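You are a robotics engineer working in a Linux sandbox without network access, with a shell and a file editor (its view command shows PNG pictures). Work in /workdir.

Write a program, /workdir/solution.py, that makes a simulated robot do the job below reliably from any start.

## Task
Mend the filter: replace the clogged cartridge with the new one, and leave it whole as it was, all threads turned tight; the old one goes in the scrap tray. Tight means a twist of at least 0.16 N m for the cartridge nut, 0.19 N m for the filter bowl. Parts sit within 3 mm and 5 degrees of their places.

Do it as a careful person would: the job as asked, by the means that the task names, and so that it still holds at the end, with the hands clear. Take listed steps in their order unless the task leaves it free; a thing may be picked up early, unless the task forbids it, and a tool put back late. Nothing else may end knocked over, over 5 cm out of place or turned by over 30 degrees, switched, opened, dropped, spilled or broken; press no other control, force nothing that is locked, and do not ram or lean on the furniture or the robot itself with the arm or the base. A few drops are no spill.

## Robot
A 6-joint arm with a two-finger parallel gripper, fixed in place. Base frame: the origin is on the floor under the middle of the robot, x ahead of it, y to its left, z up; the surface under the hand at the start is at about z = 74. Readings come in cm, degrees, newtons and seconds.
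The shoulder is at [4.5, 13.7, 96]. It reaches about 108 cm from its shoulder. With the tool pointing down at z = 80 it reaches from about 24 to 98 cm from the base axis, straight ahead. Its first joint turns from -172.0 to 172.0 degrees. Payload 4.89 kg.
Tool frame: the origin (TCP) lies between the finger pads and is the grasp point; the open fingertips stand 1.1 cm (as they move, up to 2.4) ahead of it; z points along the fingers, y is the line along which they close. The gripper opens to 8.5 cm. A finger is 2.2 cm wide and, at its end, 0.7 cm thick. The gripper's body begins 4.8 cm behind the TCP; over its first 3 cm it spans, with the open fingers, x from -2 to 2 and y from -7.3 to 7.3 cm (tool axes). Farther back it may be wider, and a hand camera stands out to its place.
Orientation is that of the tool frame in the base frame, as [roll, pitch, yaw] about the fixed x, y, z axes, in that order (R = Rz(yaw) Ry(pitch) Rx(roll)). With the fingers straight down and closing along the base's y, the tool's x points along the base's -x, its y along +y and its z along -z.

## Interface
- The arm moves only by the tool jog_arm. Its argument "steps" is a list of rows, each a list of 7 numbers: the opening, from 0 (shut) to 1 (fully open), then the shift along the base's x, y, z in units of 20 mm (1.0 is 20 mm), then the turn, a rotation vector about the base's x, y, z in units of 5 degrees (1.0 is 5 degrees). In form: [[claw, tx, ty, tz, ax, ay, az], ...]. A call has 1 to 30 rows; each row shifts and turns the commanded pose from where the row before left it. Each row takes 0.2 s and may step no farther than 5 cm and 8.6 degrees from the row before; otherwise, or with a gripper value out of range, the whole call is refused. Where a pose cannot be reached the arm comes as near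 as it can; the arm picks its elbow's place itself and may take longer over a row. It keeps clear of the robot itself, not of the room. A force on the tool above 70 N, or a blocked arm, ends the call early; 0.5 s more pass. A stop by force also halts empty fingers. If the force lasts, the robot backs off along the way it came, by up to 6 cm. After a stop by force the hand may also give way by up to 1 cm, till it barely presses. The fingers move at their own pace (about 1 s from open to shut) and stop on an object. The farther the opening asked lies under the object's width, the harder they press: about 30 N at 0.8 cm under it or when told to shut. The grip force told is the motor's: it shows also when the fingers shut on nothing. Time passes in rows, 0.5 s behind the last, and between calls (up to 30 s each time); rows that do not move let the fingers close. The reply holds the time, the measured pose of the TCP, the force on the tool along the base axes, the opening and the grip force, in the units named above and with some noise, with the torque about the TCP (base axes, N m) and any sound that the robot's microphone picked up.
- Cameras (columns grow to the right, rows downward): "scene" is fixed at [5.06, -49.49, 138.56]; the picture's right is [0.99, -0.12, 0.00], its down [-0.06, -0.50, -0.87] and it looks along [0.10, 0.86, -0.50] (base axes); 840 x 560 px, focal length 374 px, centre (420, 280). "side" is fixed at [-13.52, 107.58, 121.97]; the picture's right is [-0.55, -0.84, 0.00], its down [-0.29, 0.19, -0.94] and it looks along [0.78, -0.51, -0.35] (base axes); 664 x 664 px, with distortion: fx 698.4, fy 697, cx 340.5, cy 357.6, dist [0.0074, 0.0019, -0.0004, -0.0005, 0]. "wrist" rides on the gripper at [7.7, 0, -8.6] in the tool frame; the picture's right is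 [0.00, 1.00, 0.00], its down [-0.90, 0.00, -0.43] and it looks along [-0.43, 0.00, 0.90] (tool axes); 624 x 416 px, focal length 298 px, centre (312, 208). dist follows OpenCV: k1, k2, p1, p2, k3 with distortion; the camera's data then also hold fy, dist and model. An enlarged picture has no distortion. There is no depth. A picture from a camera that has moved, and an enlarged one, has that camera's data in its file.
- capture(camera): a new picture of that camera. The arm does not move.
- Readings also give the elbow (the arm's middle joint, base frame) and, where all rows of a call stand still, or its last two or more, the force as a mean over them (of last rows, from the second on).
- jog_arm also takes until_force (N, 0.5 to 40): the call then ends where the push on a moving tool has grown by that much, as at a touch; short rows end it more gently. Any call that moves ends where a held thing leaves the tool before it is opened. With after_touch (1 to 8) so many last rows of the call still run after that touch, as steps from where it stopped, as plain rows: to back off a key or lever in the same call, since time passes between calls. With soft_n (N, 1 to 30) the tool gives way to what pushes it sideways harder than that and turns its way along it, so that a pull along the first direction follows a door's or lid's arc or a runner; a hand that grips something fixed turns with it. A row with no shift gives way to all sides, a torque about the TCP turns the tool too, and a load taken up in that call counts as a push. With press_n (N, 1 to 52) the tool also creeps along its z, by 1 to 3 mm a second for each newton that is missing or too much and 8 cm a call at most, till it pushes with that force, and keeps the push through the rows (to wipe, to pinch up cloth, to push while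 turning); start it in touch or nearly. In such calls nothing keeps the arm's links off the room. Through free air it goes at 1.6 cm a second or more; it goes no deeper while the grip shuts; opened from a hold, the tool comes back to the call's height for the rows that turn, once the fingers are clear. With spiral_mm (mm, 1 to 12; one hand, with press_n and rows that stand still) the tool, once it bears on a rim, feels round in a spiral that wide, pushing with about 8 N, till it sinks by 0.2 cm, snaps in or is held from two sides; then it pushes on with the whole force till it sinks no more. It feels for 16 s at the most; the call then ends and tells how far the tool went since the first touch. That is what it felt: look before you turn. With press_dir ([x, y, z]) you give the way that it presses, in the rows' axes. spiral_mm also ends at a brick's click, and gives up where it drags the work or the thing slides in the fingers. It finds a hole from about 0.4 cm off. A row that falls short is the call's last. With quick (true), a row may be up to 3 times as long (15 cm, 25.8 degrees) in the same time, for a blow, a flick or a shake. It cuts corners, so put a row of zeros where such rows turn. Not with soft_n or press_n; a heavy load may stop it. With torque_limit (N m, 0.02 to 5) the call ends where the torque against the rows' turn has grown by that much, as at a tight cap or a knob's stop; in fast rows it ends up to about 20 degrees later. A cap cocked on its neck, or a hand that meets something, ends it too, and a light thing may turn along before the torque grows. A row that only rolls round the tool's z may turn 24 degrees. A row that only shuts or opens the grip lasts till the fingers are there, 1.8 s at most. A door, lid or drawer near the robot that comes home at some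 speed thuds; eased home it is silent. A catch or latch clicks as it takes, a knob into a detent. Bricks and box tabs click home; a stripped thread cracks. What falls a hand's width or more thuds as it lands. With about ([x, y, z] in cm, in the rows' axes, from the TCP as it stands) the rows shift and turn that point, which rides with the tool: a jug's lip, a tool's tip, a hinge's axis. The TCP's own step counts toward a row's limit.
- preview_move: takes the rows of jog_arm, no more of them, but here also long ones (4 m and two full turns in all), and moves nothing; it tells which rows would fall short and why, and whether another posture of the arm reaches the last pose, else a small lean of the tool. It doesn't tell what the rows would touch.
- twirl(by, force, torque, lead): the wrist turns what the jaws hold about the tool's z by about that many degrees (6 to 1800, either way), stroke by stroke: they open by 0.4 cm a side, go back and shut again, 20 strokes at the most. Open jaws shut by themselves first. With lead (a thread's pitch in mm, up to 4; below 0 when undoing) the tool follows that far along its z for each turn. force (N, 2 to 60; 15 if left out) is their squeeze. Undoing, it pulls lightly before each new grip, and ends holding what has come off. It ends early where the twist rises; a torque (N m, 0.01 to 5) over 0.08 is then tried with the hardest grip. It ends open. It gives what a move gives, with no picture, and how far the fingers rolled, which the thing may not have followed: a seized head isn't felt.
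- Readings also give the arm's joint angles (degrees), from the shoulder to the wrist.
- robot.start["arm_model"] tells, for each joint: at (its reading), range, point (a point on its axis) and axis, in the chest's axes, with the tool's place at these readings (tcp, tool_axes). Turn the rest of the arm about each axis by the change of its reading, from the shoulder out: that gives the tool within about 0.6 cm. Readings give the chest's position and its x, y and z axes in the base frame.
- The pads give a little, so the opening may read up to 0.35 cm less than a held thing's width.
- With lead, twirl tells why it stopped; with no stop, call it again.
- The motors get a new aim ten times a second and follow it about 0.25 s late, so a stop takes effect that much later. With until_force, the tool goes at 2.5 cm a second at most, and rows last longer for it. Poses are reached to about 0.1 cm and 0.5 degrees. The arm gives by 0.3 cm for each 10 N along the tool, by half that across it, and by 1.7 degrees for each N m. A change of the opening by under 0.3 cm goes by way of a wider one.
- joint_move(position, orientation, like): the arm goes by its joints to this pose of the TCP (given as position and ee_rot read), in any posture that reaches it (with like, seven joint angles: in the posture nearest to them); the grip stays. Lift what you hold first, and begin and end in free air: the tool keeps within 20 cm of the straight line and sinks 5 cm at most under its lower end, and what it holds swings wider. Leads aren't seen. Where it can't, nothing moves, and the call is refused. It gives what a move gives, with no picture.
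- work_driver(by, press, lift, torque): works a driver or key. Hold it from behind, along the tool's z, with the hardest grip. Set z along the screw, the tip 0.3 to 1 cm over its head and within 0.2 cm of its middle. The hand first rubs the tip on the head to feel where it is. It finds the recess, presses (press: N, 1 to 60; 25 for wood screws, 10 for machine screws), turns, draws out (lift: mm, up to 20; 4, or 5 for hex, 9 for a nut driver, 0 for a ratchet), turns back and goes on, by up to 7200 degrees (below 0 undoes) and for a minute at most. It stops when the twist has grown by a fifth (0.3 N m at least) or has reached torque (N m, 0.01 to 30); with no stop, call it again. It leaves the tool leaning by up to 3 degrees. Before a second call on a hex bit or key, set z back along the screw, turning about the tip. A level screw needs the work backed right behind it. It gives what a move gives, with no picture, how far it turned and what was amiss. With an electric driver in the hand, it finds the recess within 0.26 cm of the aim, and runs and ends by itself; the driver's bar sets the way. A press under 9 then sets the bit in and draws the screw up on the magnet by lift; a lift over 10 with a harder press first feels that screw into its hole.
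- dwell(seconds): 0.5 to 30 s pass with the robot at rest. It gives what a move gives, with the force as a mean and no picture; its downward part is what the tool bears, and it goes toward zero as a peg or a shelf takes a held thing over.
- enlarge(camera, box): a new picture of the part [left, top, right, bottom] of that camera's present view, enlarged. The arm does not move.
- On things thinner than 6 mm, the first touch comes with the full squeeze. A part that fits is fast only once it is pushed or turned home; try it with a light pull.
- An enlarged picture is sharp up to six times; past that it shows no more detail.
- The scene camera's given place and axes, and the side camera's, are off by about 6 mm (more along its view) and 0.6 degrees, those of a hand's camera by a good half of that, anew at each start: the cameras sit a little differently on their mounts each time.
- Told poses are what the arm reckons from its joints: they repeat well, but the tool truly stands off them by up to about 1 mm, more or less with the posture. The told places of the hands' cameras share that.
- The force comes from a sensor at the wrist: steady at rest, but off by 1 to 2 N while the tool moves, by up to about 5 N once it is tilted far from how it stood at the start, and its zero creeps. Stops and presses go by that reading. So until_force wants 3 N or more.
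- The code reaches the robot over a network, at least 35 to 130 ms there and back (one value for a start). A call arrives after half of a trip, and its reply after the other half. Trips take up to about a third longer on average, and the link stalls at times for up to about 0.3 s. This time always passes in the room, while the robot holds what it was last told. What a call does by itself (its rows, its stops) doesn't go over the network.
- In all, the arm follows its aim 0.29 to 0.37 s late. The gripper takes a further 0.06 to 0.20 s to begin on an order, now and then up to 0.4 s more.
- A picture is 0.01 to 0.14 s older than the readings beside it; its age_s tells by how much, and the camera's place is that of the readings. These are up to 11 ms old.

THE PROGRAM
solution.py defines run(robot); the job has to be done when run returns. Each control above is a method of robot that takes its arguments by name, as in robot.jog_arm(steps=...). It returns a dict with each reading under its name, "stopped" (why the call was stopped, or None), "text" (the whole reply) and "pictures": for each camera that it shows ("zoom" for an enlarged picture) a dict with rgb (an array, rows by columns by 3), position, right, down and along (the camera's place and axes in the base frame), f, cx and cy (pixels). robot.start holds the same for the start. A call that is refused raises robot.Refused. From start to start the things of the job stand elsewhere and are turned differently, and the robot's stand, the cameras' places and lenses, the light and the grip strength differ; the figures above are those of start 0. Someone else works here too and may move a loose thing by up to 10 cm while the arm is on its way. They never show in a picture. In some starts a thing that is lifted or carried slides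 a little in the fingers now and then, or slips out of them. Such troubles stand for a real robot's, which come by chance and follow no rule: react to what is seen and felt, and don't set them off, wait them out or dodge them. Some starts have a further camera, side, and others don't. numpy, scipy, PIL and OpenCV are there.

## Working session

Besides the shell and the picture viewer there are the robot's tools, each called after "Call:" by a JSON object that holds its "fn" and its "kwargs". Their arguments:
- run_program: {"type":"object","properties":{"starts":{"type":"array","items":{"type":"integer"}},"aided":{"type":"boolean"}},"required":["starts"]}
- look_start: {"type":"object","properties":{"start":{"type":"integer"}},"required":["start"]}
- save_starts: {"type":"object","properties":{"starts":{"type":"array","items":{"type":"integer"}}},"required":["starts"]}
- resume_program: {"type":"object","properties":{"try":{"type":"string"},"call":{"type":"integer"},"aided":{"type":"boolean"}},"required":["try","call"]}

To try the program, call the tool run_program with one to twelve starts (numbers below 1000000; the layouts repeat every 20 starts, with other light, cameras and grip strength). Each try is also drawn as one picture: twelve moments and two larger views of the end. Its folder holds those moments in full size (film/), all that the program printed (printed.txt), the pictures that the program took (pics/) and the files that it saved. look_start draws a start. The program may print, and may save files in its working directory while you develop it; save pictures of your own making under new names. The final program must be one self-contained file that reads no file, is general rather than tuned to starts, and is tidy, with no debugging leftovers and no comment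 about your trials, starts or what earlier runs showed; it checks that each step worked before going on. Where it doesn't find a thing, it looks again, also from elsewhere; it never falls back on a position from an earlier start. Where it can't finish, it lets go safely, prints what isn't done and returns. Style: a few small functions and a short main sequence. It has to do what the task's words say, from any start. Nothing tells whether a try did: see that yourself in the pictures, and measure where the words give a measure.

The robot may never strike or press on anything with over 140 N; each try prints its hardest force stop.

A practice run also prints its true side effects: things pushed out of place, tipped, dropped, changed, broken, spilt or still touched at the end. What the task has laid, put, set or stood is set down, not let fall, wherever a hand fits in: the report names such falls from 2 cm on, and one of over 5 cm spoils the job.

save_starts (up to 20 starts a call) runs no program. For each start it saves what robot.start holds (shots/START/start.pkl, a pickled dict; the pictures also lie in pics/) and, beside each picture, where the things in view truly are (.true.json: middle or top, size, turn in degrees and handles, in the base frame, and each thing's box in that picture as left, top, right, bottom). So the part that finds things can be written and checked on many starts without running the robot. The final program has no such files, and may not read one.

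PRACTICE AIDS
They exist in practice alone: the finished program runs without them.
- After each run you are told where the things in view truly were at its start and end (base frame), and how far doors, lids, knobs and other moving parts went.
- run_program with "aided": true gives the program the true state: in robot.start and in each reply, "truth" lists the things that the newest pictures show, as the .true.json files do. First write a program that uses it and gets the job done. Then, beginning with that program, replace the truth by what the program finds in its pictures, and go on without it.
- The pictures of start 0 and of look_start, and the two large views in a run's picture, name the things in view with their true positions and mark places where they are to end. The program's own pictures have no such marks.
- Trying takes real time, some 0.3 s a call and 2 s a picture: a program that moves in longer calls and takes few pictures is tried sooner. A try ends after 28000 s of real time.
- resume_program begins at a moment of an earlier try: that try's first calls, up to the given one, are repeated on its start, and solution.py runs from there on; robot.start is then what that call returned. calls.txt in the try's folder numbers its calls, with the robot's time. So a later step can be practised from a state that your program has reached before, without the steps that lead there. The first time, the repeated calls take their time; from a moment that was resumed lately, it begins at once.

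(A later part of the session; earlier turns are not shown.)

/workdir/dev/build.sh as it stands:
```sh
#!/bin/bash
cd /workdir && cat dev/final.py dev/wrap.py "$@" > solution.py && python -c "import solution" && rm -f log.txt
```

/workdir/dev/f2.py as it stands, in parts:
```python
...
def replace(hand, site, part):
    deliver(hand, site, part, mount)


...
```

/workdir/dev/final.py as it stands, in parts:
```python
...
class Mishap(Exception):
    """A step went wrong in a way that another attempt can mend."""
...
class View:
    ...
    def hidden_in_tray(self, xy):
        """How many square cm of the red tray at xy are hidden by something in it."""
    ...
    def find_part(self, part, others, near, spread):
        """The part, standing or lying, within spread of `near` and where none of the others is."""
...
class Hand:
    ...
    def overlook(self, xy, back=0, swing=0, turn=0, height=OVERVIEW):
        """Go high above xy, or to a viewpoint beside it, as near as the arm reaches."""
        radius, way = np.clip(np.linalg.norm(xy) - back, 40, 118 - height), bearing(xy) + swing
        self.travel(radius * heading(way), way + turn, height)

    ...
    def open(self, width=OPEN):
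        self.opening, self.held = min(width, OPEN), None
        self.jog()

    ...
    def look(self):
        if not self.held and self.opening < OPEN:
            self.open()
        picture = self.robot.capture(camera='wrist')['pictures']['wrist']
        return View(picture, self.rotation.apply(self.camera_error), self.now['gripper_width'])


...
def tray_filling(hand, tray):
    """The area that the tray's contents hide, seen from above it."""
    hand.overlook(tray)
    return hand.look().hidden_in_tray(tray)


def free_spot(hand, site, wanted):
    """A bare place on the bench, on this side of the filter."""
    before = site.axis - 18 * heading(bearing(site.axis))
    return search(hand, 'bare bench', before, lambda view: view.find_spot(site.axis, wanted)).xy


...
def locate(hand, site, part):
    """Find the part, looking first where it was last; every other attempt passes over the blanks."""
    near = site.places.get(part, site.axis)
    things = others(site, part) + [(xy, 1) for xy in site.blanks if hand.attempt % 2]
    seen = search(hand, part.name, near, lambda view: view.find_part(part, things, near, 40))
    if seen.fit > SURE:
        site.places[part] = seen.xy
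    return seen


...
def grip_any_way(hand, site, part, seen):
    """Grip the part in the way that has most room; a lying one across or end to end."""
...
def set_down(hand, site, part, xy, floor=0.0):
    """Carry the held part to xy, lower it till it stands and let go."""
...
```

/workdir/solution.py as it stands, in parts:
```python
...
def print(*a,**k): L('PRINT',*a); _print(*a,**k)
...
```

View /workdir/m.png

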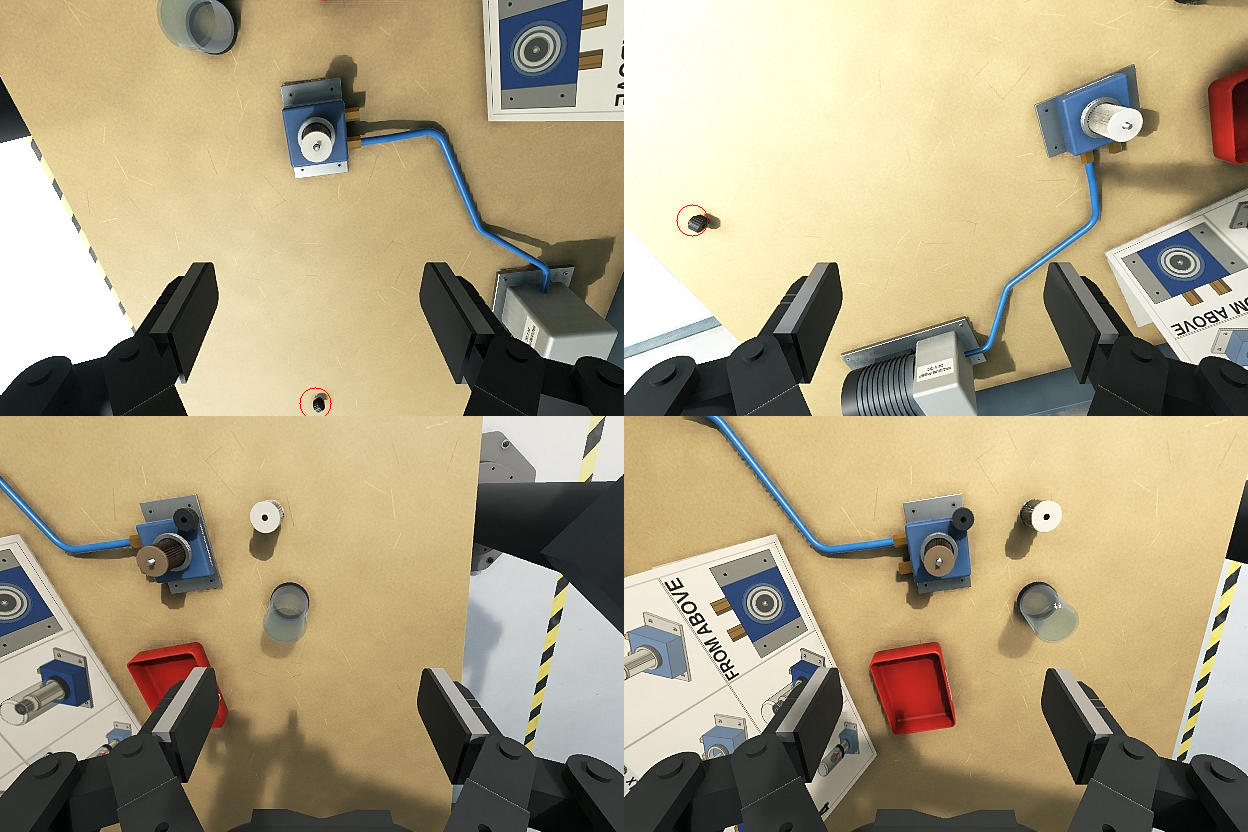

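```bash
cd /workdir && python - <<'E'
s=open('dev/final.py').read()
a='''    """Find the part, looking first where it was last; every other attempt passes over the blanks."""
    near = site.places.get(part, site.axis)
'''
b='''    """Find the part round its last place, later farther off; every other attempt passes over the blanks."""
    near, spread = site.places.get(part, site.axis), 40 if hand.attempt < 2 else 70
'''
assert a in s
s=s.replace(a,b).replace("view.find_part(part, things, near, 40))","view.find_part(part, things, near, spread))")
open('dev/final.py','w').write(s)
E
awk 'length>110' dev/final.py; python -m pyflakes dev/final.py 2>&1 | head; wc -l dev/final.py; sed -n 1,105p dev/final.py; sed -n 430,505p dev/final.py;  sed -n 560,690p dev/final.py
```

```text
python3.13: No module named pyflakes
804 dev/final.py
"""Mend the vacuum filter: bowl and nut off, cartridge swapped, nut and bowl on again.

Things are found with the wrist camera and then centred by feel.
Units are cm, degrees, N and N m, in the base frame; heights count from the bench.
"""
from collections import namedtuple

import cv2
import numpy as np
from scipy.spatial import cKDTree
from scipy.spatial.transform import Rotation

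BENCH = 74.0         # z of the work surface
CLEAR = 13.5         # higher than the filter and its parts
OVERVIEW = 32.0      # higher than the instruction board
REACH = 96.5         # how far out the hand gets with its fingers down
OPEN = 8.5           # widest opening of the gripper
FINGERTIP = 2.38     # how far the nearly shut fingers reach beyond the TCP
WRIST = 160          # how far the wrist is turned either way from its middle
BLOCK = (6.9, 7.9)   # outline of the filter's blue block, as the bowl lets it be seen
TRAY = (12.3, 16.0)  # outline of the red scrap tray, which its flanks widen by 1 cm
FAINT = 0.25         # fit of a sighting that is worth a closer look
SURE = 0.6           # fit of a sighting that is beyond doubt
UP = np.array([0.0, 0.0, 1.0])
ROUND = np.arange(0, 360, 15)
VIEWPOINTS = [(0, 0, 0), (0, 0, 90), (0, 0, -90), (0, -15, 0), (20, 0, 0), (0, 15, 0), (-14, 0, 0),
              (20, -20, 90), (20, 20, -90)]  # back, swing about the base, turn of the wrist

# body: the length that has the full width; grip: the TCP above the foot; seat: the mounted foot.
Part = namedtuple('Part', 'name pale width height body grip seat pitch turns twist', defaults=(0, 0, 0))
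BOWL = Part('filter bowl', True, 5.45, 8.8, 8.4, 6.3, 3.4, pitch=0.2, turns=3, twist=0.35)
NUT = Part('cartridge nut', False, 2.45, 1.8, 1.4, 2.55, 8.9, pitch=0.1, turns=6, twist=0.3)
OLD = Part('clogged cartridge', False, 3.4, 5.5, 5.5, 4.7, 3.4)
NEW = Part('new cartridge', True, 3.4, 5.5, 5.5, 4.7, 3.4)
BOWL_BACK = BOWL._replace(width=5.1, grip=5.6)  # what the lying bowl offers above the tray's wall

Sighting = namedtuple('Sighting', 'fit xy axis', defaults=(0, None, None))


class Site:
    """What is known of the things on the bench."""

    def __init__(self, axis, tray):
        self.axis, self.tray = axis, tray  # xy of the filter's axis; last sighting of the tray
        self.places = dict.fromkeys([BOWL, NUT, OLD], axis)  # where each part was last
        self.blanks = []  # where a sighting proved wrong
        self.tries = []   # xy and yaw of the grips tried


class Mishap(Exception):
    """A step went wrong in a way that another attempt can mend."""


class Slip(Mishap):
    """The held part left the fingers."""


class Stuck(Exception):
    """The job cannot go on."""


def heading(degrees):
    return np.stack([np.cos(np.radians(degrees)), np.sin(np.radians(degrees))], -1)


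def bearing(vector):
    return np.degrees(np.arctan2(vector[1], vector[0]))


def wrap(degrees):
    return (degrees + 180) % 360 - 180


def distance(a, b):
    return np.linalg.norm(np.subtract(a, b), axis=-1)


def ramp(values, none, full):
    return np.clip((values - none) / (full - none), 0, 1)


def attitude(yaw, tilt):
    """Fingers down, the camera looking along yaw, the fingers swung that way by tilt."""
    return Rotation.from_euler('yz', [180 - tilt, yaw], degrees=True)


def rim(part, axis):
    """Points round the end of the part that the axis points to, from its centre."""
    across = np.linalg.svd([axis])[2][1:]
    return heading(ROUND) @ across * part.width / 2 + axis * part.body / 2


def room(spots, things):
    """The free distance from each spot to the nearest of the things, given as (xy, radius)."""
    return np.min([distance(spots, xy) - radius for xy, radius in things], axis=0)


def outside(tray, spots):
    """How far each spot lies outside the tray's wall; below 0 within it."""
    sides = heading(bearing(tray.axis) + np.array([90, 0]))
    return (abs((spots - tray.xy) @ sides.T) - np.subtract(TRAY, 1) / 2).max(-1)


# ---------------------------------------------------------------- seeing

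    if abs(error) > 0.7:
        raise Stuck('cannot feel the top of the bowl')
    hand.bench += error


def find_tray(hand, near):
    return search(hand, 'scrap tray', near, lambda view: view.find_box(view.red, TRAY))


def tray_filling(hand, tray):
    """The area that the tray's contents hide, seen from above it."""
    hand.overlook(tray)
    return hand.look().hidden_in_tray(tray)


def free_spot(hand, site, wanted):
    """A bare place on the bench, on this side of the filter."""
    before = site.axis - 18 * heading(bearing(site.axis))
    return search(hand, 'bare bench', before, lambda view: view.find_spot(site.axis, wanted)).xy


def others(site, part):
    """The filter and the other parts, each as (xy, radius)."""
    return [(site.axis, 3.5)] + [(xy, p.width / 2) for p, xy in site.places.items() if p != part]


def locate(hand, site, part):
    """Find the part round its last place, later farther off; every other attempt passes over the blanks."""
    near, spread = site.places.get(part, site.axis), 40 if hand.attempt < 2 else 70
    things = others(site, part) + [(xy, 1) for xy in site.blanks if hand.attempt % 2]
    seen = search(hand, part.name, near, lambda view: view.find_part(part, things, near, spread))
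    if seen.fit > SURE:
        site.places[part] = seen.xy
    return seen


def see_below(hand, site, part, xy, least_fit=FAINT):
    """Look at the part, which should be at xy, under the hand."""
    seen = hand.look().find_part(part, others(site, part), xy, 6)
    if seen.fit < least_fit or distance(seen.xy, hand.aim[:2]) > 2.5:
        site.blanks.append(xy)
        raise Mishap('it is not where it was seen')
    site.places[part] = seen.xy
    return seen


def clearance(site, part, xy, yaw, sweep):
    """The least gap from the hand over xy, as it turns from yaw by sweep, to the things around."""
    line = np.linspace(-1, 1, 9)[:, None, None] * heading(yaw + 90 + np.linspace(0, sweep, 7))
    fingers = outside(site.tray, xy + (part.width / 2 + 2.5) * line) * np.sign(outside(site.tray, xy))
    body = room(xy + 5.5 * line, others(site, part))
    return min(fingers.min() - 1.5, body.min() - 2)


def roomy_yaw(site, part, xy, turns, sweep):
    """Of these turns, one with room for the hand and its camera, and unlike those tried there before."""
    tried = np.array([yaw for place, yaw in site.tries if distance(place, xy) < 1.5])

    def worth(turn):
        yaw = bearing(xy) + turn
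        camera = distance(xy - 8 * heading(yaw + np.linspace(0, sweep, 7)), site.axis).min()
        return (min(clearance(site, part, xy, yaw, sweep), 2) + ramp(camera, 2, 7)
                - ramp(abs(wrap(yaw - tried)), 30, 0).sum() - abs(turn + sweep / 2) / 2000)

    return bearing(xy) + max(turns, key=worth)


# ---------------------------------------------------------------- threads

def grip_mounted(hand, site, part, turns_up, turn):
    """Take a new grip on a part that is so many turns up its thread, with the wrist at turn."""
    hand.open(part.width + 1.6)
    hand.move([*site.axis, hand.aim[2]])
    hand.move(yaw=hand.middle + turn, turn=23)
    if not hand.lower(part.seat + part.grip + part.pitch * np.clip(turns_up, 0, part.turns)):
        raise Mishap('the fingers did not pass it')
# ---------------------------------------------------------------- fetching

def grip_fallen(hand, part, seen, yaw, excess=0.3):
    """Grip a part as it has come to rest, standing or lying."""
    hand.travel(seen.xy, bearing(seen.xy))
    hand.move(yaw=hand.middle + np.clip(wrap(yaw - hand.middle), -175, 175), turn=23)
    hand.open(part.width + 2)
    lying = max(FINGERTIP + 0.17, min(part.width, part.height) / 2 + 0.6)
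    hand.lower(part.grip if seen.axis[2] else lying)
    hand.take(part, excess)


def grip_any_way(hand, site, part, seen):
    """Grip the part in the way that has most room; a lying one across or end to end."""
    step = 5 if seen.axis[2] else 90 if part.height < OPEN else 180
    turns = wrap(bearing(seen.axis) - bearing(seen.xy) + np.arange(0, 360, step))
    yaw = roomy_yaw(site, part, seen.xy, turns, sweep=0)
    site.tries.append((seen.xy, yaw))
    if abs(heading(yaw + 90) @ seen.axis[:2]) > 0.5:  # end to end, where it may sit askew
        grip_fallen(hand, part._replace(width=part.height, height=part.width), seen, yaw, excess=0.8)
    elif part is BOWL and not seen.axis[2] and clearance(site, part, seen.xy, yaw, 0) < -1:
        grip_fallen(hand, BOWL_BACK, seen._replace(axis=UP), yaw)
    else:
        grip_fallen(hand, part, seen, yaw, excess=0.045 * part.width)  # no tray wall with it


def tip(hand, site, part, seen):
    """Take a fallen part to a free spot and swing it a quarter turn, its far end upward."""
    spot = free_spot(hand, site, wanted=14)
    grip_fallen(hand, part, seen, bearing(seen.xy if seen.axis[2] else seen.axis))
    height = hand.height
    length = part.width if seen.axis[2] else part.height
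    ahead = max(1, 2.6 - length / 2)  # so that the part lands before the fingers do
    hand.travel(spot, bearing(spot))
    site.places[part] = spot
    hand.lower(height)
    hand.open(part.width + 0.5)
    hand.move([*spot + ahead * heading(hand.yaw), hand.bench + height + 0.5], tilt=-50, turn=5)
    hand.lower(height, tilt=-50)
    hand.take(part)
    hand.rise(part.height / 2 + 2, tilt=-50)
    hand.move(tilt=40, turn=5)
    hand.lower(FINGERTIP, pace=0.12, tilt=40)
    hand.open()
    hand.rise(10, tilt=40)


def bring_near(hand, site, part, seen):
    """Reach for a far part with the fingers swung outward, and bring it to a free spot."""
    spot = free_spot(hand, site, wanted=14)
    hand.travel((REACH - 5) * heading(bearing(seen.xy)), bearing(seen.xy))
    hand.move([*seen.xy, hand.aim[2]], tilt=35, until_force=8)
    seen = see_below(hand, site, part, seen.xy, least_fit=FAINT / 2)
    height = part.grip if seen.axis[2] else FINGERTIP
    hand.move([*seen.xy, hand.aim[2]], tilt=35, until_force=8)
    hand.lower(height, tilt=35)
    hand.take(part._replace(width=min(part.width, part.height)), excess=3)  # across or end to end
    hand.rise(CLEAR, pace=1.5, tilt=35)
    hand.move([*spot, hand.aim[2]], bearing(spot), tilt=35)
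    site.places[part] = spot
    if hand.lower(height + 1, tilt=35):
        hand.lower(FINGERTIP, pace=0.12, tilt=35)
    hand.open()
    hand.rise(10, tilt=35)


def grip_crosswise(hand, site, part):
    """Grip the standing part, then again a quarter turn on, so that it is in the hand's middle."""
    hand.open(part.width + 2.4)
    if not hand.lower(part.grip):
        raise Mishap('the fingers did not pass it')
    hand.take(part, excess=0.2)
    hand.open(part.width + 2)
    place, yaw = hand.aim, hand.yaw
    if not hand.move(yaw=yaw - 90, turn=5, torque_limit=0.3):
        hand.move(place, yaw, turn=5)
        hand.take(part)
        set_down(hand, site, part, free_spot(hand, site, wanted=10))
        raise Mishap('the hand had no room to turn')
    hand.take(part)


def check_upright(hand, site, part):
    """Feel the top of the held, standing part, to tell whether it is on its head; grip it again."""
    hand.open(part.width + 2)
    if abs(top_error(hand, part.height)) > 0.2:
        tip(hand, site, part, Sighting(1, hand.aim[:2], UP))
        raise Mishap('it stood on its head')
    hand.upset.remove(part.name)
    hand.move(yaw=hand.yaw + 90)
    grip_crosswise(hand, site, part)


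def pick_up(hand, site, part):
    """Find the part on the bench, see it again from nearer, and grip it; upright, unless it is scrap."""
    seen = locate(hand, site, part)
    if seen.fit > 0.5 - 0.03 * hand.attempt and np.linalg.norm(seen.xy) > REACH:
        bring_near(hand, site, part, seen)
        raise Mishap('it was out of reach')
    yaw = roomy_yaw(site, part, seen.xy, range(90 - WRIST, WRIST, 10), sweep=-90)
    hand.travel(seen.xy, yaw, until_force=8)
    seen = see_below(hand, site, part, seen.xy)
    if part is OLD:
        return grip_any_way(hand, site, part, seen)
    if clearance(site, part, seen.xy, yaw, sweep=-90) < 0:
        spot = free_spot(hand, site, wanted=10)
        grip_any_way(hand, site, part, seen)
        set_down(hand, site, part, spot)
        raise Mishap('it was hemmed in')
    site.tries.append((seen.xy, yaw))
    if not seen.axis[2]:
        hand.upset.add(part.name)
        tip(hand, site, part, seen)
        raise Mishap('it lay on its side')
    hand.lower(part.height + 3)
    hand.move([*see_below(hand, site, part, seen.xy).xy, hand.aim[2]])
    grip_crosswise(hand, site, part)
    if part.name in hand.upset:
        check_upright(hand, site, part)


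def fetch(hand, site, part):
    """Get the part into the hand: from the filter if it may be there, else from the bench."""
    if hand.held:
        return
    if part in site.places and distance(site.places[part], site.axis) < 2:
        try:
            return take_off(hand, site, part)
        except Mishap as mishap:
            print(f'{part.name}, on the filter: {mishap}')
    pick_up(hand, site, part)
```

```bash
cd /workdir && python - <<'E'
s=open('dev/final.py').read()
def rep(a,b):
    global s
    assert s.count(a)==1,a
    s=s.replace(a,b)
rep('''        spot = free_spot(hand, site, wanted=10)
        grip_any_way(hand, site, part, seen)
        set_down(hand, site, part, spot)
        raise Mishap('it was hemmed in')''','''        bring_out(hand, site, part, seen)
        raise Mishap('it was hemmed in')''')
rep('''def bring_near(''','''def bring_out(hand, site, part, seen):
    """Take a part round which the hand has no room to turn, and bring it to a free spot."""
    spot = free_spot(hand, site, wanted=10)
    grip_any_way(hand, site, part, seen)
    set_down(hand, site, part, spot)


def bring_near(''')
rep('''def tray_filling(hand, tray):
    """The area that the tray's contents hide, seen from above it."""
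    hand.overlook(tray)
    return hand.look().hidden_in_tray(tray)''','''def tray_filling(hand, xy):
    """The area that the contents of the tray at xy hide, seen from above it."""
    hand.overlook(xy)
    return hand.look().hidden_in_tray(xy)''')
s=s.replace('grip_fallen','grip_as_is')
open('dev/final.py','w').write(s)
import ast,re
t=ast.parse(s)
names=[n.name for n in ast.walk(t) if isinstance(n,(ast.FunctionDef,ast.ClassDef))]+[x.id for n in t.body if isinstance(n,ast.Assign) for x in n.targets]
print('unused:',[n for n in names if len(re.findall(r'\b'+n+r'\b',s))<2])
E
awk 'length>110' dev/final.py; cp dev/final.py solution.py; python -c "import solution"; rm -f log.txt; grep -n "open(\|truth\|start[0-9]" solution.py | grep -v "hand.open\|self.open\|def open"
```

```text
unused: ['run']
```

Call:
{"fn": "run_program", "kwargs": {"starts": [387,388,389,390,391,392,393,394,395,396,397,398]}}

```text
start 387: the program ran to its end; ended at 719 s after 345 calls; force stops 0; side effects: none; picture: runs/058_start387/film.png
truly, at the start (base frame, cm): new cartridge middle [75.4, 30.4, 76.7], turned 71.0 degrees; cartridge nut middle [62.9, 41.7, 83.8], turned -45.0 degrees; filter bowl middle [62.9, 41.7, 81.8], turned -45.0 degrees; clogged cartridge middle [62.9, 41.7, 80.1], turned -45.0 degrees; scrap top [52.3, 62.2, 74.4], turned -42.0 degrees; scrap tray middle [52.3, 62.2, 75.7], turned -42.0 degrees
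truly, at the end (base frame, cm): new cartridge middle [63.0, 41.8, 80.1], turned -86.0 degrees; cartridge nut middle [62.9, 41.7, 83.8], turned 44.0 degrees; filter bowl middle [62.9, 41.7, 81.8], turned -166.0 degrees; clogged cartridge middle [52.6, 62.5, 77.1], turned -21.0 degrees; scrap top [52.3, 62.2, 74.4], turned -42.0 degrees; scrap tray middle [52.3, 62.2, 75.7], turned -42.0 degrees

start 388: the program ran to its end; ended at 745 s after 341 calls; force stops 0; side effects: none; picture: runs/058_start388/film.png
truly, at the start (base frame, cm): new cartridge middle [50.4, 42.6, 76.7], turned 165.0 degrees; cartridge nut middle [62.9, 34.7, 83.8], turned -45.0 degrees; filter bowl middle [62.9, 34.7, 81.8], turned -45.0 degrees; clogged cartridge middle [62.9, 34.7, 80.1], turned -45.0 degrees; scrap top [52.3, 55.2, 74.4], turned -42.0 degrees; scrap tray middle [52.3, 55.2, 75.7], turned -42.0 degrees
truly, at the end (base frame, cm): new cartridge middle [63.0, 34.6, 80.1], turned -36.0 degrees; cartridge nut middle [62.9, 34.7, 83.8], turned 50.0 degrees; filter bowl middle [62.9, 34.7, 81.8], turned -166.0 degrees; clogged cartridge middle [52.5, 55.3, 77.1], turned -25.0 degrees; scrap top [52.3, 55.2, 74.4], turned -42.0 degrees; scrap tray middle [52.3, 55.2, 75.7], turned -42.0 degrees

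start 389: the program ran to its end; ended at 716 s after 340 calls; force stops 0; side effects: none; picture: runs/058_start389/film.png
truly, at the start (base frame, cm): new cartridge middle [51.1, 36.7, 76.7], turned 43.0 degrees; cartridge nut middle [59.4, 45.3, 83.8], turned -45.0 degrees; filter bowl middle [59.4, 45.3, 81.8], turned -45.0 degrees; clogged cartridge middle [59.4, 45.3, 80.1], turned -45.0 degrees; scrap top [48.8, 65.8, 74.4], turned -42.0 degrees
truly, at the end (base frame, cm): new cartridge middle [59.3, 45.3, 80.1], turned -115.0 degrees; cartridge nut middle [59.4, 45.3, 83.8], turned 53.0 degrees; filter bowl middle [59.4, 45.3, 81.8], turned -163.0 degrees; clogged cartridge middle [49.0, 66.0, 77.1], turned -21.0 degrees; scrap top [48.8, 65.8, 74.4], turned -42.0 degrees; scrap tray middle [48.8, 65.8, 75.7], turned -42.0 degrees

start 390: the program ran to its end; ended at 970 s after 426 calls; force stops 0; side effects: none; picture: runs/058_start390/film.png
truly, at the start (base frame, cm): new cartridge middle [48.7, 31.0, 76.7], turned 91.0 degrees; cartridge nut middle [55.9, 41.7, 83.8], turned -45.0 degrees; filter bowl middle [55.9, 41.7, 81.8], turned -45.0 degrees; clogged cartridge middle [55.9, 41.7, 80.1], turned -45.0 degrees; scrap top [45.3, 62.2, 74.4], turned -42.0 degrees
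truly, at the end (base frame, cm): new cartridge middle [55.9, 41.8, 80.1], turned 40.0 degrees; cartridge nut middle [55.9, 41.7, 83.8], turned -163.0 degrees; filter bowl middle [55.9, 41.7, 81.8], turned -161.0 degrees; clogged cartridge middle [45.4, 62.5, 77.1], turned -19.0 degrees; scrap top [45.3, 62.2, 74.4], turned -42.0 degrees; scrap tray middle [45.3, 62.2, 75.7], turned -42.0 degrees
new cartridge: it is not where it was seen
cartridge nut: it did not go on
cartridge nut: it did not go on

start 391: the program ran to its end; ended at 741 s after 337 calls; force stops 0; side effects: none; picture: runs/058_start391/film.png
truly, at the start (base frame, cm): new cartridge middle [54.7, 49.1, 76.7], turned -136.0 degrees; cartridge nut middle [66.5, 52.3, 83.8], turned -45.0 degrees; filter bowl middle [66.5, 52.3, 81.8], turned -45.0 degrees; clogged cartridge middle [66.5, 52.3, 80.1], turned -45.0 degrees; scrap top [55.9, 72.8, 74.4], turned -42.0 degrees
truly, at the end (base frame, cm): new cartridge middle [66.5, 52.4, 80.1], turned 50.0 degrees; cartridge nut middle [66.5, 52.3, 83.8], turned 43.0 degrees; filter bowl middle [66.5, 52.3, 81.8], turned -169.0 degrees; clogged cartridge middle [55.9, 73.1, 77.1], turned -24.0 degrees; scrap top [55.9, 72.8, 74.4], turned -42.0 degrees; scrap tray middle [55.9, 72.8, 75.7], turned -42.0 degrees

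start 392: the program ran to its end; ended at 735 s after 337 calls; force stops 0; side effects: none; picture: runs/058_start392/film.png
truly, at the start (base frame, cm): new cartridge middle [55.5, 34.4, 76.7], turned -179.0 degrees; cartridge nut middle [70.0, 34.7, 83.8], turned -45.0 degrees; filter bowl middle [70.0, 34.7, 81.8], turned -45.0 degrees; clogged cartridge middle [70.0, 34.7, 80.1], turned -45.0 degrees; scrap top [59.4, 55.2, 74.4], turned -42.0 degrees
truly, at the end (base frame, cm): new cartridge middle [70.0, 34.7, 80.1], turned 1.0 degrees; cartridge nut middle [70.0, 34.7, 83.8], turned 49.0 degrees; filter bowl middle [70.0, 34.7, 81.8], turned -167.0 degrees; clogged cartridge middle [59.7, 55.5, 77.1], turned -32.0 degrees; scrap top [59.4, 55.2, 74.4], turned -42.0 degrees; scrap tray middle [59.4, 55.2, 75.7], turned -42.0 degrees

start 393: the program ran to its end; ended at 836 s after 389 calls; force stops 0; side effects: none; picture: runs/058_start393/film.png
truly, at the start (base frame, cm): new cartridge middle [62.2, 56.2, 76.7], turned -36.0 degrees; cartridge nut middle [55.9, 48.8, 83.8], turned -45.0 degrees; filter bowl middle [55.9, 48.8, 81.8], turned -45.0 degrees; clogged cartridge middle [55.9, 48.8, 80.1], turned -45.0 degrees; scrap top [45.3, 69.3, 74.4], turned -42.0 degrees
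truly, at the end (base frame, cm): new cartridge middle [55.9, 48.8, 80.1], turned 113.0 degrees; cartridge nut middle [55.9, 48.8, 83.8], turned 52.0 degrees; filter bowl middle [55.9, 48.8, 81.8], turned -159.0 degrees; clogged cartridge middle [45.4, 69.4, 77.1], turned -18.0 degrees; scrap top [45.3, 69.3, 74.4], turned -42.0 degrees; scrap tray middle [45.3, 69.3, 75.7], turned -42.0 degrees
new cartridge: it slipped out of the fingers
new cartridge, on the filter: the fingers did not close on it
filter bowl: it is not where it was seen

start 394: the program ran to its end; ended at 737 s after 343 calls; force stops 0; side effects: none; picture: runs/058_start394/film.png
truly, at the start (base frame, cm): new cartridge middle [82.9, 26.3, 76.7], turned -5.0 degrees; cartridge nut middle [70.0, 41.7, 83.8], turned -45.0 degrees; filter bowl middle [70.0, 41.7, 81.8], turned -45.0 degrees; clogged cartridge middle [70.0, 41.7, 80.1], turned -45.0 degrees; scrap top [59.4, 62.2, 74.4], turned -42.0 degrees
truly, at the end (base frame, cm): new cartridge middle [70.1, 41.7, 80.1], turned -162.0 degrees; cartridge nut middle [70.0, 41.7, 83.8], turned 51.0 degrees; filter bowl middle [70.0, 41.7, 81.8], turned -167.0 degrees; clogged cartridge middle [59.5, 62.4, 77.1], turned -22.0 degrees; scrap top [59.4, 62.3, 74.4], turned -42.0 degrees; scrap tray middle [59.4, 62.3, 75.7], turned -42.0 degrees

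start 395: the program ran to its end; ended at 729 s after 341 calls; force stops 0; side effects: none; picture: runs/058_start395/film.png
truly, at the start (base frame, cm): new cartridge middle [66.0, 26.4, 76.7], turned 81.0 degrees; cartridge nut middle [55.9, 48.8, 83.8], turned -45.0 degrees; filter bowl middle [55.9, 48.8, 81.8], turned -45.0 degrees; clogged cartridge middle [55.9, 48.8, 80.1], turned -45.0 degrees; scrap top [45.3, 69.3, 74.4], turned -42.0 degrees
truly, at the end (base frame, cm): new cartridge middle [55.8, 48.7, 80.1], turned -70.0 degrees; cartridge nut middle [55.9, 48.8, 83.8], turned 51.0 degrees; filter bowl middle [55.9, 48.8, 81.8], turned -166.0 degrees; clogged cartridge middle [45.4, 69.7, 77.1], turned -21.0 degrees; scrap top [45.3, 69.3, 74.4], turned -42.0 degrees; scrap tray middle [45.3, 69.3, 75.7], turned -42.0 degrees

start 396: the program ran to its end; ended at 732 s after 338 calls; force stops 0; side effects: none; picture: runs/058_start396/film.png
truly, at the start (base frame, cm): new cartridge middle [55.9, 30.1, 76.7], turned -74.0 degrees; cartridge nut middle [55.9, 41.7, 83.8], turned -45.0 degrees; filter bowl middle [55.9, 41.7, 81.8], turned -45.0 degrees; clogged cartridge middle [55.9, 41.7, 80.1], turned -45.0 degrees; scrap top [45.3, 62.2, 74.4], turned -42.0 degrees; scrap tray middle [45.3, 62.2, 75.7], turned -42.0 degrees
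truly, at the end (base frame, cm): new cartridge middle [55.9, 41.8, 80.1], turned 41.0 degrees; cartridge nut middle [55.9, 41.7, 83.8], turned 45.0 degrees; filter bowl middle [55.9, 41.7, 81.8], turned -157.0 degrees; clogged cartridge middle [45.4, 62.5, 77.1], turned -19.0 degrees; scrap top [45.3, 62.2, 74.4], turned -42.0 degrees; scrap tray middle [45.3, 62.2, 75.7], turned -42.0 degrees

start 397: the program ran to its end; ended at 745 s after 343 calls; force stops 0; side effects: none; picture: runs/058_start397/film.png
truly, at the start (base frame, cm): new cartridge middle [53.9, 35.6, 76.7], turned 38.0 degrees; cartridge nut middle [66.5, 45.3, 83.8], turned -45.0 degrees; filter bowl middle [66.5, 45.3, 81.8], turned -45.0 degrees; clogged cartridge middle [66.5, 45.3, 80.1], turned -45.0 degrees; scrap top [55.9, 65.8, 74.4], turned -42.0 degrees
truly, at the end (base frame, cm): new cartridge middle [66.5, 45.3, 80.1], turned -132.0 degrees; cartridge nut middle [66.5, 45.3, 83.8], turned 43.0 degrees; filter bowl middle [66.5, 45.3, 81.8], turned -169.0 degrees; clogged cartridge middle [56.1, 66.1, 77.1], turned -22.0 degrees; scrap top [55.9, 65.8, 74.4], turned -42.0 degrees; scrap tray middle [55.9, 65.8, 75.7], turned -42.0 degrees

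start 398: the program ran to its end; ended at 808 s after 380 calls; force stops 0; side effects: none; picture: runs/058_start398/film.png
truly, at the start (base frame, cm): new cartridge middle [71.1, 23.9, 76.7], turned -98.0 degrees; cartridge nut middle [59.4, 45.3, 83.8], turned -45.0 degrees; filter bowl middle [59.4, 45.3, 81.8], turned -45.0 degrees; clogged cartridge middle [59.4, 45.3, 80.1], turned -45.0 degrees; scrap top [48.8, 65.8, 74.4], turned -42.0 degrees; scrap tray middle [48.8, 65.8, 75.7], turned -42.0 degrees
truly, at the end (base frame, cm): new cartridge middle [59.4, 45.3, 80.1], turned 110.0 degrees; cartridge nut middle [59.4, 45.3, 83.8], turned 50.0 degrees; filter bowl middle [59.4, 45.3, 81.8], turned 129.0 degrees; clogged cartridge middle [48.8, 65.9, 77.1], turned -21.0 degrees; scrap top [48.8, 65.8, 74.4], turned -42.0 degrees; scrap tray middle [48.8, 65.8, 75.7], turned -42.0 degrees
filter bowl: it is not down on its seat
```

```bash
cd /workdir && head -5 runs/058_start390/calls.txt; ls runs/058_start390 runs/058_start390/pics | head -60; wc -l runs/058_start398/calls.txt; sed -n 300,345p runs/058_start398/calls.txt | cut -c1-200
```

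```text
1 1.1 s jog_arm
2 5.9 s jog_arm
3 6.1 s capture
4 9.1 s jog_arm
5 9.2 s capture
runs/058_start390:
calls.txt
film
film.png
pics
printed.txt
solution.py

runs/058_start390/pics:
000_scene.json
000_scene.png
000_side.json
000_side.png
000_wrist.json
000_wrist.png
004_wrist.json
004_wrist.png
006_wrist.json
006_wrist.png
009_wrist.json
009_wrist.png
042_wrist.json
042_wrist.png
044_wrist.json
044_wrist.png
047_wrist.json
047_wrist.png
103_wrist.json
103_wrist.png
106_wrist.json
106_wrist.png
189_wrist.json
189_wrist.png
191_wrist.json
191_wrist.png
202_wrist.json
202_wrist.png
213_wrist.json
213_wrist.png
215_wrist.json
215_wrist.png
217_wrist.json
217_wrist.png
219_wrist.json
219_wrist.png
222_wrist.json
222_wrist.png
225_wrist.json
225_wrist.png
227_wrist.json
227_wrist.png
230_wrist.json
230_wrist.png
253_wrist.json
253_wrist.png
255_wrist.json
255_wrist.png
258_wrist.json
258_wrist.png
284_wrist.json
380 runs/058_start398/calls.txt
300 603.7 s jog_arm
301 610.4 s jog_arm
302 612.2 s jog_arm
303 629.5 s jog_arm
304 630.4 s jog_arm
305 639.5 s jog_arm
306 640.4 s jog_arm
307 641.2 s jog_arm
308 643.0 s jog_arm
309 643.9 s jog_arm
310 647.3 s jog_arm
311 648.6 s jog_arm
312 650.7 s jog_arm
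313 651.6 s jog_arm
314 653.4 s jog_arm
315 654.7 s jog_arm
316 656.0 s jog_arm
317 657.6 s jog_arm
318 661.8 s jog_arm
319 662.6 s jog_arm
320 666.5 s jog_arm
321 668.2 s jog_arm
322 669.1 s jog_arm
323 671.4 s jog_arm
324 674.7 s jog_arm
325 676.8 s jog_arm
326 677.7 s jog_arm
327 681.6 s jog_arm
328 682.5 s jog_arm
329 683.4 s jog_arm
330 684.7 s jog_arm
331 685.6 s jog_arm
332 689.1 s jog_arm
333 690.0 s jog_arm
334 692.1 s jog_arm
335 693.8 s jog_arm
336 697.7 s jog_arm
337 699.5 s jog_arm
338 701.5 s jog_arm
339 702.6 s jog_arm
340 709.3 s jog_arm
341 712.2 s jog_arm
342 713.1 s jog_arm
343 721.8 s jog_arm
344 722.7 s jog_arm
345 723.6 s jog_arm
```

```bash
cd /workdir && sed -n 215,330p runs/058_start390/calls.txt | cut -c1-170
```

```text
215 431.8 s jog_arm
216 431.9 s capture
217 437.6 s jog_arm
218 437.8 s capture
219 439.2 s jog_arm
220 440.7 s jog_arm
221 442.5 s jog_arm
222 444.2 s jog_arm
223 445.6 s jog_arm
224 449.9 s jog_arm
225 451.6 s jog_arm
226 454.3 s jog_arm
227 460.3 s jog_arm
228 461.2 s jog_arm
229 466.5 s jog_arm
230 467.4 s jog_arm
231 473.5 s jog_arm
232 474.4 s jog_arm
233 475.8 s jog_arm
234 480.6 s jog_arm
235 485.9 s jog_arm
236 491.3 s jog_arm
237 492.7 s jog_arm
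238 495.4 s jog_arm
239 496.4 s jog_arm
240 499.5 s jog_arm
241 501.1 s jog_arm
242 501.3 s capture
243 510.3 s jog_arm
244 510.4 s capture
245 516.3 s jog_arm
246 516.6 s capture
247 518.0 s jog_arm
248 519.6 s jog_arm
249 521.4 s jog_arm
250 522.9 s jog_arm
251 524.3 s jog_arm
252 528.7 s jog_arm
253 530.2 s jog_arm
254 531.6 s jog_arm
255 532.8 s jog_arm
256 534.1 s jog_arm
257 538.8 s jog_arm
258 539.8 s jog_arm
259 543.0 s jog_arm
260 544.5 s jog_arm
261 546.7 s jog_arm
262 548.2 s jog_arm
263 549.6 s jog_arm
264 553.9 s jog_arm
265 555.5 s jog_arm
266 558.2 s jog_arm
267 565.0 s jog_arm
268 565.9 s jog_arm
269 570.6 s jog_arm
270 571.6 s jog_arm
271 577.5 s jog_arm
272 578.5 s jog_arm
273 579.8 s jog_arm
274 584.3 s jog_arm
275 589.9 s jog_arm
276 595.0 s jog_arm
277 596.4 s jog_arm
278 599.2 s jog_arm
279 600.1 s jog_arm
280 603.3 s jog_arm
281 604.8 s jog_arm
282 605.0 s capture
283 615.8 s jog_arm
284 616.0 s capture
285 621.8 s jog_arm
286 622.0 s capture
287 623.5 s jog_arm
288 625.1 s jog_arm
289 626.8 s jog_arm
290 628.4 s jog_arm
291 629.7 s jog_arm
292 634.1 s jog_arm
293 635.6 s jog_arm
294 637.0 s jog_arm
295 638.1 s jog_arm
296 639.5 s jog_arm
297 644.1 s jog_arm
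298 645.1 s jog_arm
299 648.2 s jog_arm
300 649.6 s jog_arm
301 651.7 s jog_arm
302 653.3 s jog_arm
303 654.7 s jog_arm
304 659.0 s jog_arm
305 660.6 s jog_arm
306 663.2 s jog_arm
307 668.3 s jog_arm
308 669.3 s jog_arm
309 673.6 s jog_arm
310 674.5 s jog_arm
311 680.9 s jog_arm
312 681.8 s jog_arm
313 683.0 s jog_arm
314 684.8 s jog_arm
315 685.7 s jog_arm
316 689.2 s jog_arm
317 690.2 s jog_arm
318 691.8 s jog_arm
319 692.7 s jog_arm
320 698.9 s jog_arm
321 700.2 s jog_arm
322 701.2 s jog_arm
323 704.7 s jog_arm
324 705.7 s jog_arm
325 707.3 s jog_arm
326 708.2 s jog_arm
327 715.2 s jog_arm
328 717.4 s jog_arm
329 718.4 s jog_arm
330 722.0 s jog_arm
```

```bash
cd /workdir && dev/build.sh; grep -l "did not go on\|not down on its seat" runs/0[2-5]*/printed.txt | while read f; do echo $f $(grep -h "did not go on\|not down on its seat" $f | tr '\n' ';'); done | cut -c1-200 | tail -30; sed -n '/^def put_on/,/^# ---/p' dev/final.py
```

```text
runs/024_start208/printed.txt filter bowl: it did not go on;
runs/025_start219/printed.txt cartridge nut: it did not go on;cartridge nut: it did not go on;cartridge nut: it did not go on;cartridge nut: it did not go on;cartridge nut: it did not go on;cartridge 
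runs/026_start205/printed.txt cartridge nut: it did not go on;
runs/026_start226/printed.txt cartridge nut: it did not go on;
runs/027_start251/printed.txt filter bowl: it is not down on its seat;
runs/028_start244/printed.txt cartridge nut: it did not go on;
runs/030_start258/printed.txt filter bowl: it did not go on;
runs/031_start318/printed.txt filter bowl: it did not go on;
runs/033_start266/printed.txt cartridge nut: it did not go on;
runs/033_start267/printed.txt filter bowl: it did not go on;
runs/037_start280/printed.txt filter bowl: it did not go on;
runs/048_start372/printed.txt new cartridge: it is not down on its seat;new cartridge: it is not down on its seat;new cartridge: it is not down on its seat;new cartridge: it is not down on its seat;ne
runs/049_start372/printed.txt new cartridge: it is not down on its seat;new cartridge: it is not down on its seat;new cartridge: it is not down on its seat;new cartridge: it is not down on its seat;ne
runs/058_start390/printed.txt cartridge nut: it did not go on;cartridge nut: it did not go on;
runs/058_start398/printed.txt filter bowl: it is not down on its seat;
def put_on(hand, site, part):
    """Lower the held part onto the filter and start its thread; False if it does not go on."""
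    height = part.seat + part.grip + part.pitch * part.turns
    hand.travel(site.axis, bearing(site.axis) + WRIST - 20)
    hand.settle()
    hand.lower(height - 1.5, pace=0.25)
    if hand.height > height + 0.15:
        hand.jog(turns=np.zeros((3, 3)), press_n=6, spiral_mm=5)
        hand.resync()
    if hand.height > height + 2:
        return False
    if part.turns:
        stroke(hand, part, -WRIST, 12, limit=0.1)
    return not (part.turns and comes_free(hand))


# ---------------------------------------------------------------- the job
```

Call:
{"fn": "run_program", "kwargs": {"starts": [390,398]}}

```text
start 390: the program ran to its end; ended at 898 s after 402 calls; force stops 0; side effects: none; picture: runs/059_start390/film.png
truly, at the start (base frame, cm): new cartridge middle [48.7, 31.0, 76.7], turned 91.0 degrees; cartridge nut middle [55.9, 41.7, 83.8], turned -45.0 degrees; filter bowl middle [55.9, 41.7, 81.8], turned -45.0 degrees; clogged cartridge middle [55.9, 41.7, 80.1], turned -45.0 degrees; scrap top [45.3, 62.2, 74.4], turned -42.0 degrees
truly, at the end (base frame, cm): new cartridge middle [55.8, 41.7, 80.1], turned -49.0 degrees; cartridge nut middle [55.9, 41.7, 83.8], turned 88.0 degrees; filter bowl middle [55.9, 41.7, 81.8], turned -165.0 degrees; clogged cartridge middle [45.4, 62.5, 77.1], turned -20.0 degrees; scrap top [45.3, 62.2, 74.4], turned -42.0 degrees; scrap tray middle [45.3, 62.2, 75.7], turned -42.0 degrees
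new cartridge: it is not where it was seen
new cartridge: it was hemmed in
cartridge nut: it slipped out of the fingers

start 398: the program ran to its end; ended at 859 s after 396 calls; force stops 0; side effects: none; picture: runs/059_start398/film.png
truly, at the start (base frame, cm): new cartridge middle [71.1, 23.9, 76.7], turned -98.0 degrees; cartridge nut middle [59.4, 45.3, 83.8], turned -45.0 degrees; filter bowl middle [59.4, 45.3, 81.8], turned -45.0 degrees; clogged cartridge middle [59.4, 45.3, 80.1], turned -45.0 degrees; scrap top [48.8, 65.8, 74.4], turned -42.0 degrees; scrap tray middle [48.8, 65.8, 75.7], turned -42.0 degrees
truly, at the end (base frame, cm): new cartridge middle [59.4, 45.3, 80.1], turned 126.0 degrees; cartridge nut middle [59.4, 45.3, 83.8], turned 21.0 degrees; filter bowl middle [59.4, 45.3, 81.8], turned -164.0 degrees; clogged cartridge middle [48.9, 66.1, 77.1], turned -21.0 degrees; scrap top [48.8, 65.8, 74.4], turned -42.0 degrees; scrap tray middle [48.8, 65.8, 75.7], turned -42.0 degrees
new cartridge: it slipped out of the fingers
cartridge nut: it slipped out of the fingers
```

```bash
cd /workdir && cat > solution.py <<'E'
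import cv2
def run(robot):
    s=robot.start
    print({k:s.get(k) for k in ('time_s','position','ee_rot','force','torque','gripper_width','stopped')})
    r=robot.capture(camera='wrist'); cv2.imwrite('now.png',r['pictures']['wrist']['rgb'][...,::-1])
    print([(t['name'],t.get('centre'),t.get('tilt')) for t in r.get('truth',[])])
E
```

```text
(no output)
```

Call:
{"fn": "resume_program", "kwargs": {"try": "058_start390", "call": 229, "aided": true}}

```text
start 390: the program ran to its end; ended at 467 s after 1 calls; force stops 0; side effects: vf new is still touched; vf nut is still touched; picture: runs/060_start390/film.png
truly, at the start (base frame, cm): new cartridge middle [48.7, 31.0, 76.7], turned 91.0 degrees; cartridge nut middle [55.9, 41.7, 83.8], turned -45.0 degrees; filter bowl middle [55.9, 41.7, 81.8], turned -45.0 degrees; clogged cartridge middle [55.9, 41.7, 80.1], turned -45.0 degrees; scrap top [45.3, 62.2, 74.4], turned -42.0 degrees
truly, at the end (base frame, cm): new cartridge middle [55.9, 41.7, 80.1], turned -72.0 degrees; cartridge nut middle [55.8, 41.7, 86.7], turned 72.0 degrees; filter bowl middle [39.6, 39.8, 78.4], turned 16.0 degrees; clogged cartridge middle [45.4, 62.5, 77.1], turned -19.0 degrees; scrap top [45.3, 62.2, 74.4], turned -42.0 degrees; scrap tray middle [45.3, 62.2, 75.7], turned -42.0 degrees; leaflet middle [64.2, 74.1, 87.3], turned -39.0 degrees
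{'time_s': 466.5, 'position': [55.85, 41.7, 85.3], 'ee_rot': [179.9, 0.1, -2.9], 'force': [0.4, -0.2, 0.3], 'torque': [0.06, 0.09, 0.02], 'gripper_width': 2.52, 'stopped': "stopped in row 23: the force on the tool changed by as much as was asked; the commanded pose now lies on the row's line, as far along as the tool got"}
[('new cartridge', [55.9, 41.7, 80.1], 0), ('cartridge nut', [55.8, 41.7, 86.7], 0), ('filter bowl', [39.6, 39.8, 78.4], 0), ('clogged cartridge', [45.4, 62.5, 77.1], 0), ('scrap', None, None), ('scrap tray', [45.3, 62.2, 75.7], 0), ('leaflet', [64.2, 74.1, 87.3], 0)]
```

Call:
{"fn": "resume_program", "kwargs": {"try": "058_start390", "call": 231, "aided": true}}

```text
start 390: the program ran to its end; ended at 474 s after 1 calls; force stops 0; side effects: vf nut is still touched; picture: runs/061_start390/film.png
truly, at the start (base frame, cm): new cartridge middle [48.7, 31.0, 76.7], turned 91.0 degrees; cartridge nut middle [55.9, 41.7, 83.8], turned -45.0 degrees; filter bowl middle [55.9, 41.7, 81.8], turned -45.0 degrees; clogged cartridge middle [55.9, 41.7, 80.1], turned -45.0 degrees; scrap top [45.3, 62.2, 74.4], turned -42.0 degrees
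truly, at the end (base frame, cm): new cartridge middle [55.9, 41.8, 80.1], turned 40.0 degrees; cartridge nut middle [55.8, 41.6, 86.8], turned 123.0 degrees; filter bowl middle [39.6, 39.8, 78.4], turned 16.0 degrees; clogged cartridge middle [45.4, 62.5, 77.1], turned -19.0 degrees; scrap top [45.3, 62.2, 74.4], turned -42.0 degrees; scrap tray middle [45.3, 62.2, 75.7], turned -42.0 degrees; leaflet middle [64.2, 74.1, 87.3], turned -39.0 degrees
{'time_s': 473.5, 'position': [55.85, 41.7, 85.26], 'ee_rot': [-180.0, 0.1, 48.4], 'force': [1.4, -0.9, -0.9], 'torque': [0.06, 0.06, 0.0], 'gripper_width': 2.77, 'stopped': None}
[('new cartridge', [55.9, 41.8, 80.1], 0), ('cartridge nut', [55.8, 41.7, 86.8], 5), ('filter bowl', [39.6, 39.8, 78.4], 0), ('clogged cartridge', [45.4, 62.5, 77.1], 0), ('scrap', None, None), ('scrap tray', [45.3, 62.2, 75.7], 0), ('leaflet', [64.2, 74.1, 87.3], 0)]
```

Call:
{"fn": "resume_program", "kwargs": {"try": "058_start398", "call": 305, "aided": true}}

```text
start 398: the program ran to its end; ended at 640 s after 1 calls; force stops 0; side effects: vf bowl is still touched; picture: runs/062_start398/film.png
truly, at the start (base frame, cm): new cartridge middle [71.1, 23.9, 76.7], turned -98.0 degrees; cartridge nut middle [59.4, 45.3, 83.8], turned -45.0 degrees; filter bowl middle [59.4, 45.3, 81.8], turned -45.0 degrees; clogged cartridge middle [59.4, 45.3, 80.1], turned -45.0 degrees; scrap top [48.8, 65.8, 74.4], turned -42.0 degrees; scrap tray middle [48.8, 65.8, 75.7], turned -42.0 degrees
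truly, at the end (base frame, cm): new cartridge middle [59.4, 45.3, 80.1], turned 110.0 degrees; cartridge nut middle [59.4, 45.3, 83.8], turned 50.0 degrees; filter bowl middle [59.4, 45.3, 82.3], turned -105.0 degrees; clogged cartridge middle [48.8, 65.9, 77.1], turned -21.0 degrees; scrap top [48.8, 65.8, 74.4], turned -42.0 degrees; scrap tray middle [48.8, 65.8, 75.7], turned -42.0 degrees; leaflet middle [69.1, 82.1, 87.3], turned -36.0 degrees
{'time_s': 639.5, 'position': [59.37, 45.25, 85.19], 'ee_rot': [179.7, -0.5, 49.1], 'force': [16.9, 16.0, -6.2], 'torque': [0.05, -0.1, 0.06], 'gripper_width': 5.4, 'stopped': None}
[('new cartridge', [59.4, 45.3, 80.1], 0), ('cartridge nut', [59.4, 45.3, 83.8], 0), ('filter bowl', [59.4, 45.3, 82.3], 0), ('clogged cartridge', [48.8, 65.9, 77.1], 0), ('scrap', None, None), ('scrap tray', [48.8, 65.8, 75.7], 0), ('leaflet', [69.1, 82.1, 87.3], 0)]
```

Call:
{"fn": "resume_program", "kwargs": {"try": "058_start390", "call": 225, "aided": true}}

```text
start 390: the program ran to its end; ended at 452 s after 1 calls; force stops 0; side effects: vf nut is still touched; picture: runs/063_start390/film.png
truly, at the start (base frame, cm): new cartridge middle [48.7, 31.0, 76.7], turned 91.0 degrees; cartridge nut middle [55.9, 41.7, 83.8], turned -45.0 degrees; filter bowl middle [55.9, 41.7, 81.8], turned -45.0 degrees; clogged cartridge middle [55.9, 41.7, 80.1], turned -45.0 degrees; scrap top [45.3, 62.2, 74.4], turned -42.0 degrees
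truly, at the end (base frame, cm): new cartridge middle [55.9, 41.7, 80.1], turned -72.0 degrees; cartridge nut middle [57.3, 21.4, 74.9], turned -133.0 degrees; filter bowl middle [39.6, 39.8, 78.4], turned 16.0 degrees; clogged cartridge middle [45.4, 62.5, 77.1], turned -19.0 degrees; scrap top [45.3, 62.2, 74.4], turned -42.0 degrees; scrap tray middle [45.3, 62.2, 75.7], turned -42.0 degrees
{'time_s': 451.6, 'position': [57.29, 21.37, 76.61], 'ee_rot': [-180.0, 0.3, 150.6], 'force': [0.4, -0.4, 0.1], 'torque': [0.07, 0.09, 0.0], 'gripper_width': 2.41, 'stopped': None}
[('new cartridge', [55.9, 41.7, 80.1], 0), ('cartridge nut', [57.3, 21.4, 74.9], 1), ('filter bowl', [39.6, 39.8, 78.4], 0), ('clogged cartridge', [45.4, 62.5, 77.1], 0), ('scrap', None, None), ('scrap tray', [45.3, 62.2, 75.7], 0)]
```

Call:
{"fn": "resume_program", "kwargs": {"try": "058_start390", "call": 227, "aided": true}}

```text
start 390: the program ran to its end; ended at 460 s after 1 calls; force stops 0; side effects: vf nut is still touched; picture: runs/064_start390/film.png
truly, at the start (base frame, cm): new cartridge middle [48.7, 31.0, 76.7], turned 91.0 degrees; cartridge nut middle [55.9, 41.7, 83.8], turned -45.0 degrees; filter bowl middle [55.9, 41.7, 81.8], turned -45.0 degrees; clogged cartridge middle [55.9, 41.7, 80.1], turned -45.0 degrees; scrap top [45.3, 62.2, 74.4], turned -42.0 degrees
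truly, at the end (base frame, cm): new cartridge middle [55.9, 41.7, 80.1], turned -72.0 degrees; cartridge nut middle [56.0, 41.7, 88.4], turned 73.0 degrees; filter bowl middle [39.6, 39.8, 78.4], turned 16.0 degrees; clogged cartridge middle [45.4, 62.5, 77.1], turned -19.0 degrees; scrap top [45.3, 62.2, 74.4], turned -42.0 degrees; scrap tray middle [45.3, 62.2, 75.7], turned -42.0 degrees; leaflet middle [64.2, 74.1, 87.3], turned -39.0 degrees
{'time_s': 460.3, 'position': [56.03, 41.67, 90.08], 'ee_rot': [-179.9, -0.1, -3.0], 'force': [0.3, -0.6, -0.4], 'torque': [0.11, 0.08, -0.02], 'gripper_width': 2.41, 'stopped': None}
[('new cartridge', [55.9, 41.7, 80.1], 0), ('cartridge nut', [56.0, 41.7, 88.4], 1), ('filter bowl', [39.6, 39.8, 78.4], 0), ('clogged cartridge', [45.4, 62.5, 77.1], 0), ('scrap', None, None), ('scrap tray', [45.3, 62.2, 75.7], 0), ('leaflet', [64.2, 74.1, 87.3], 0)]
```

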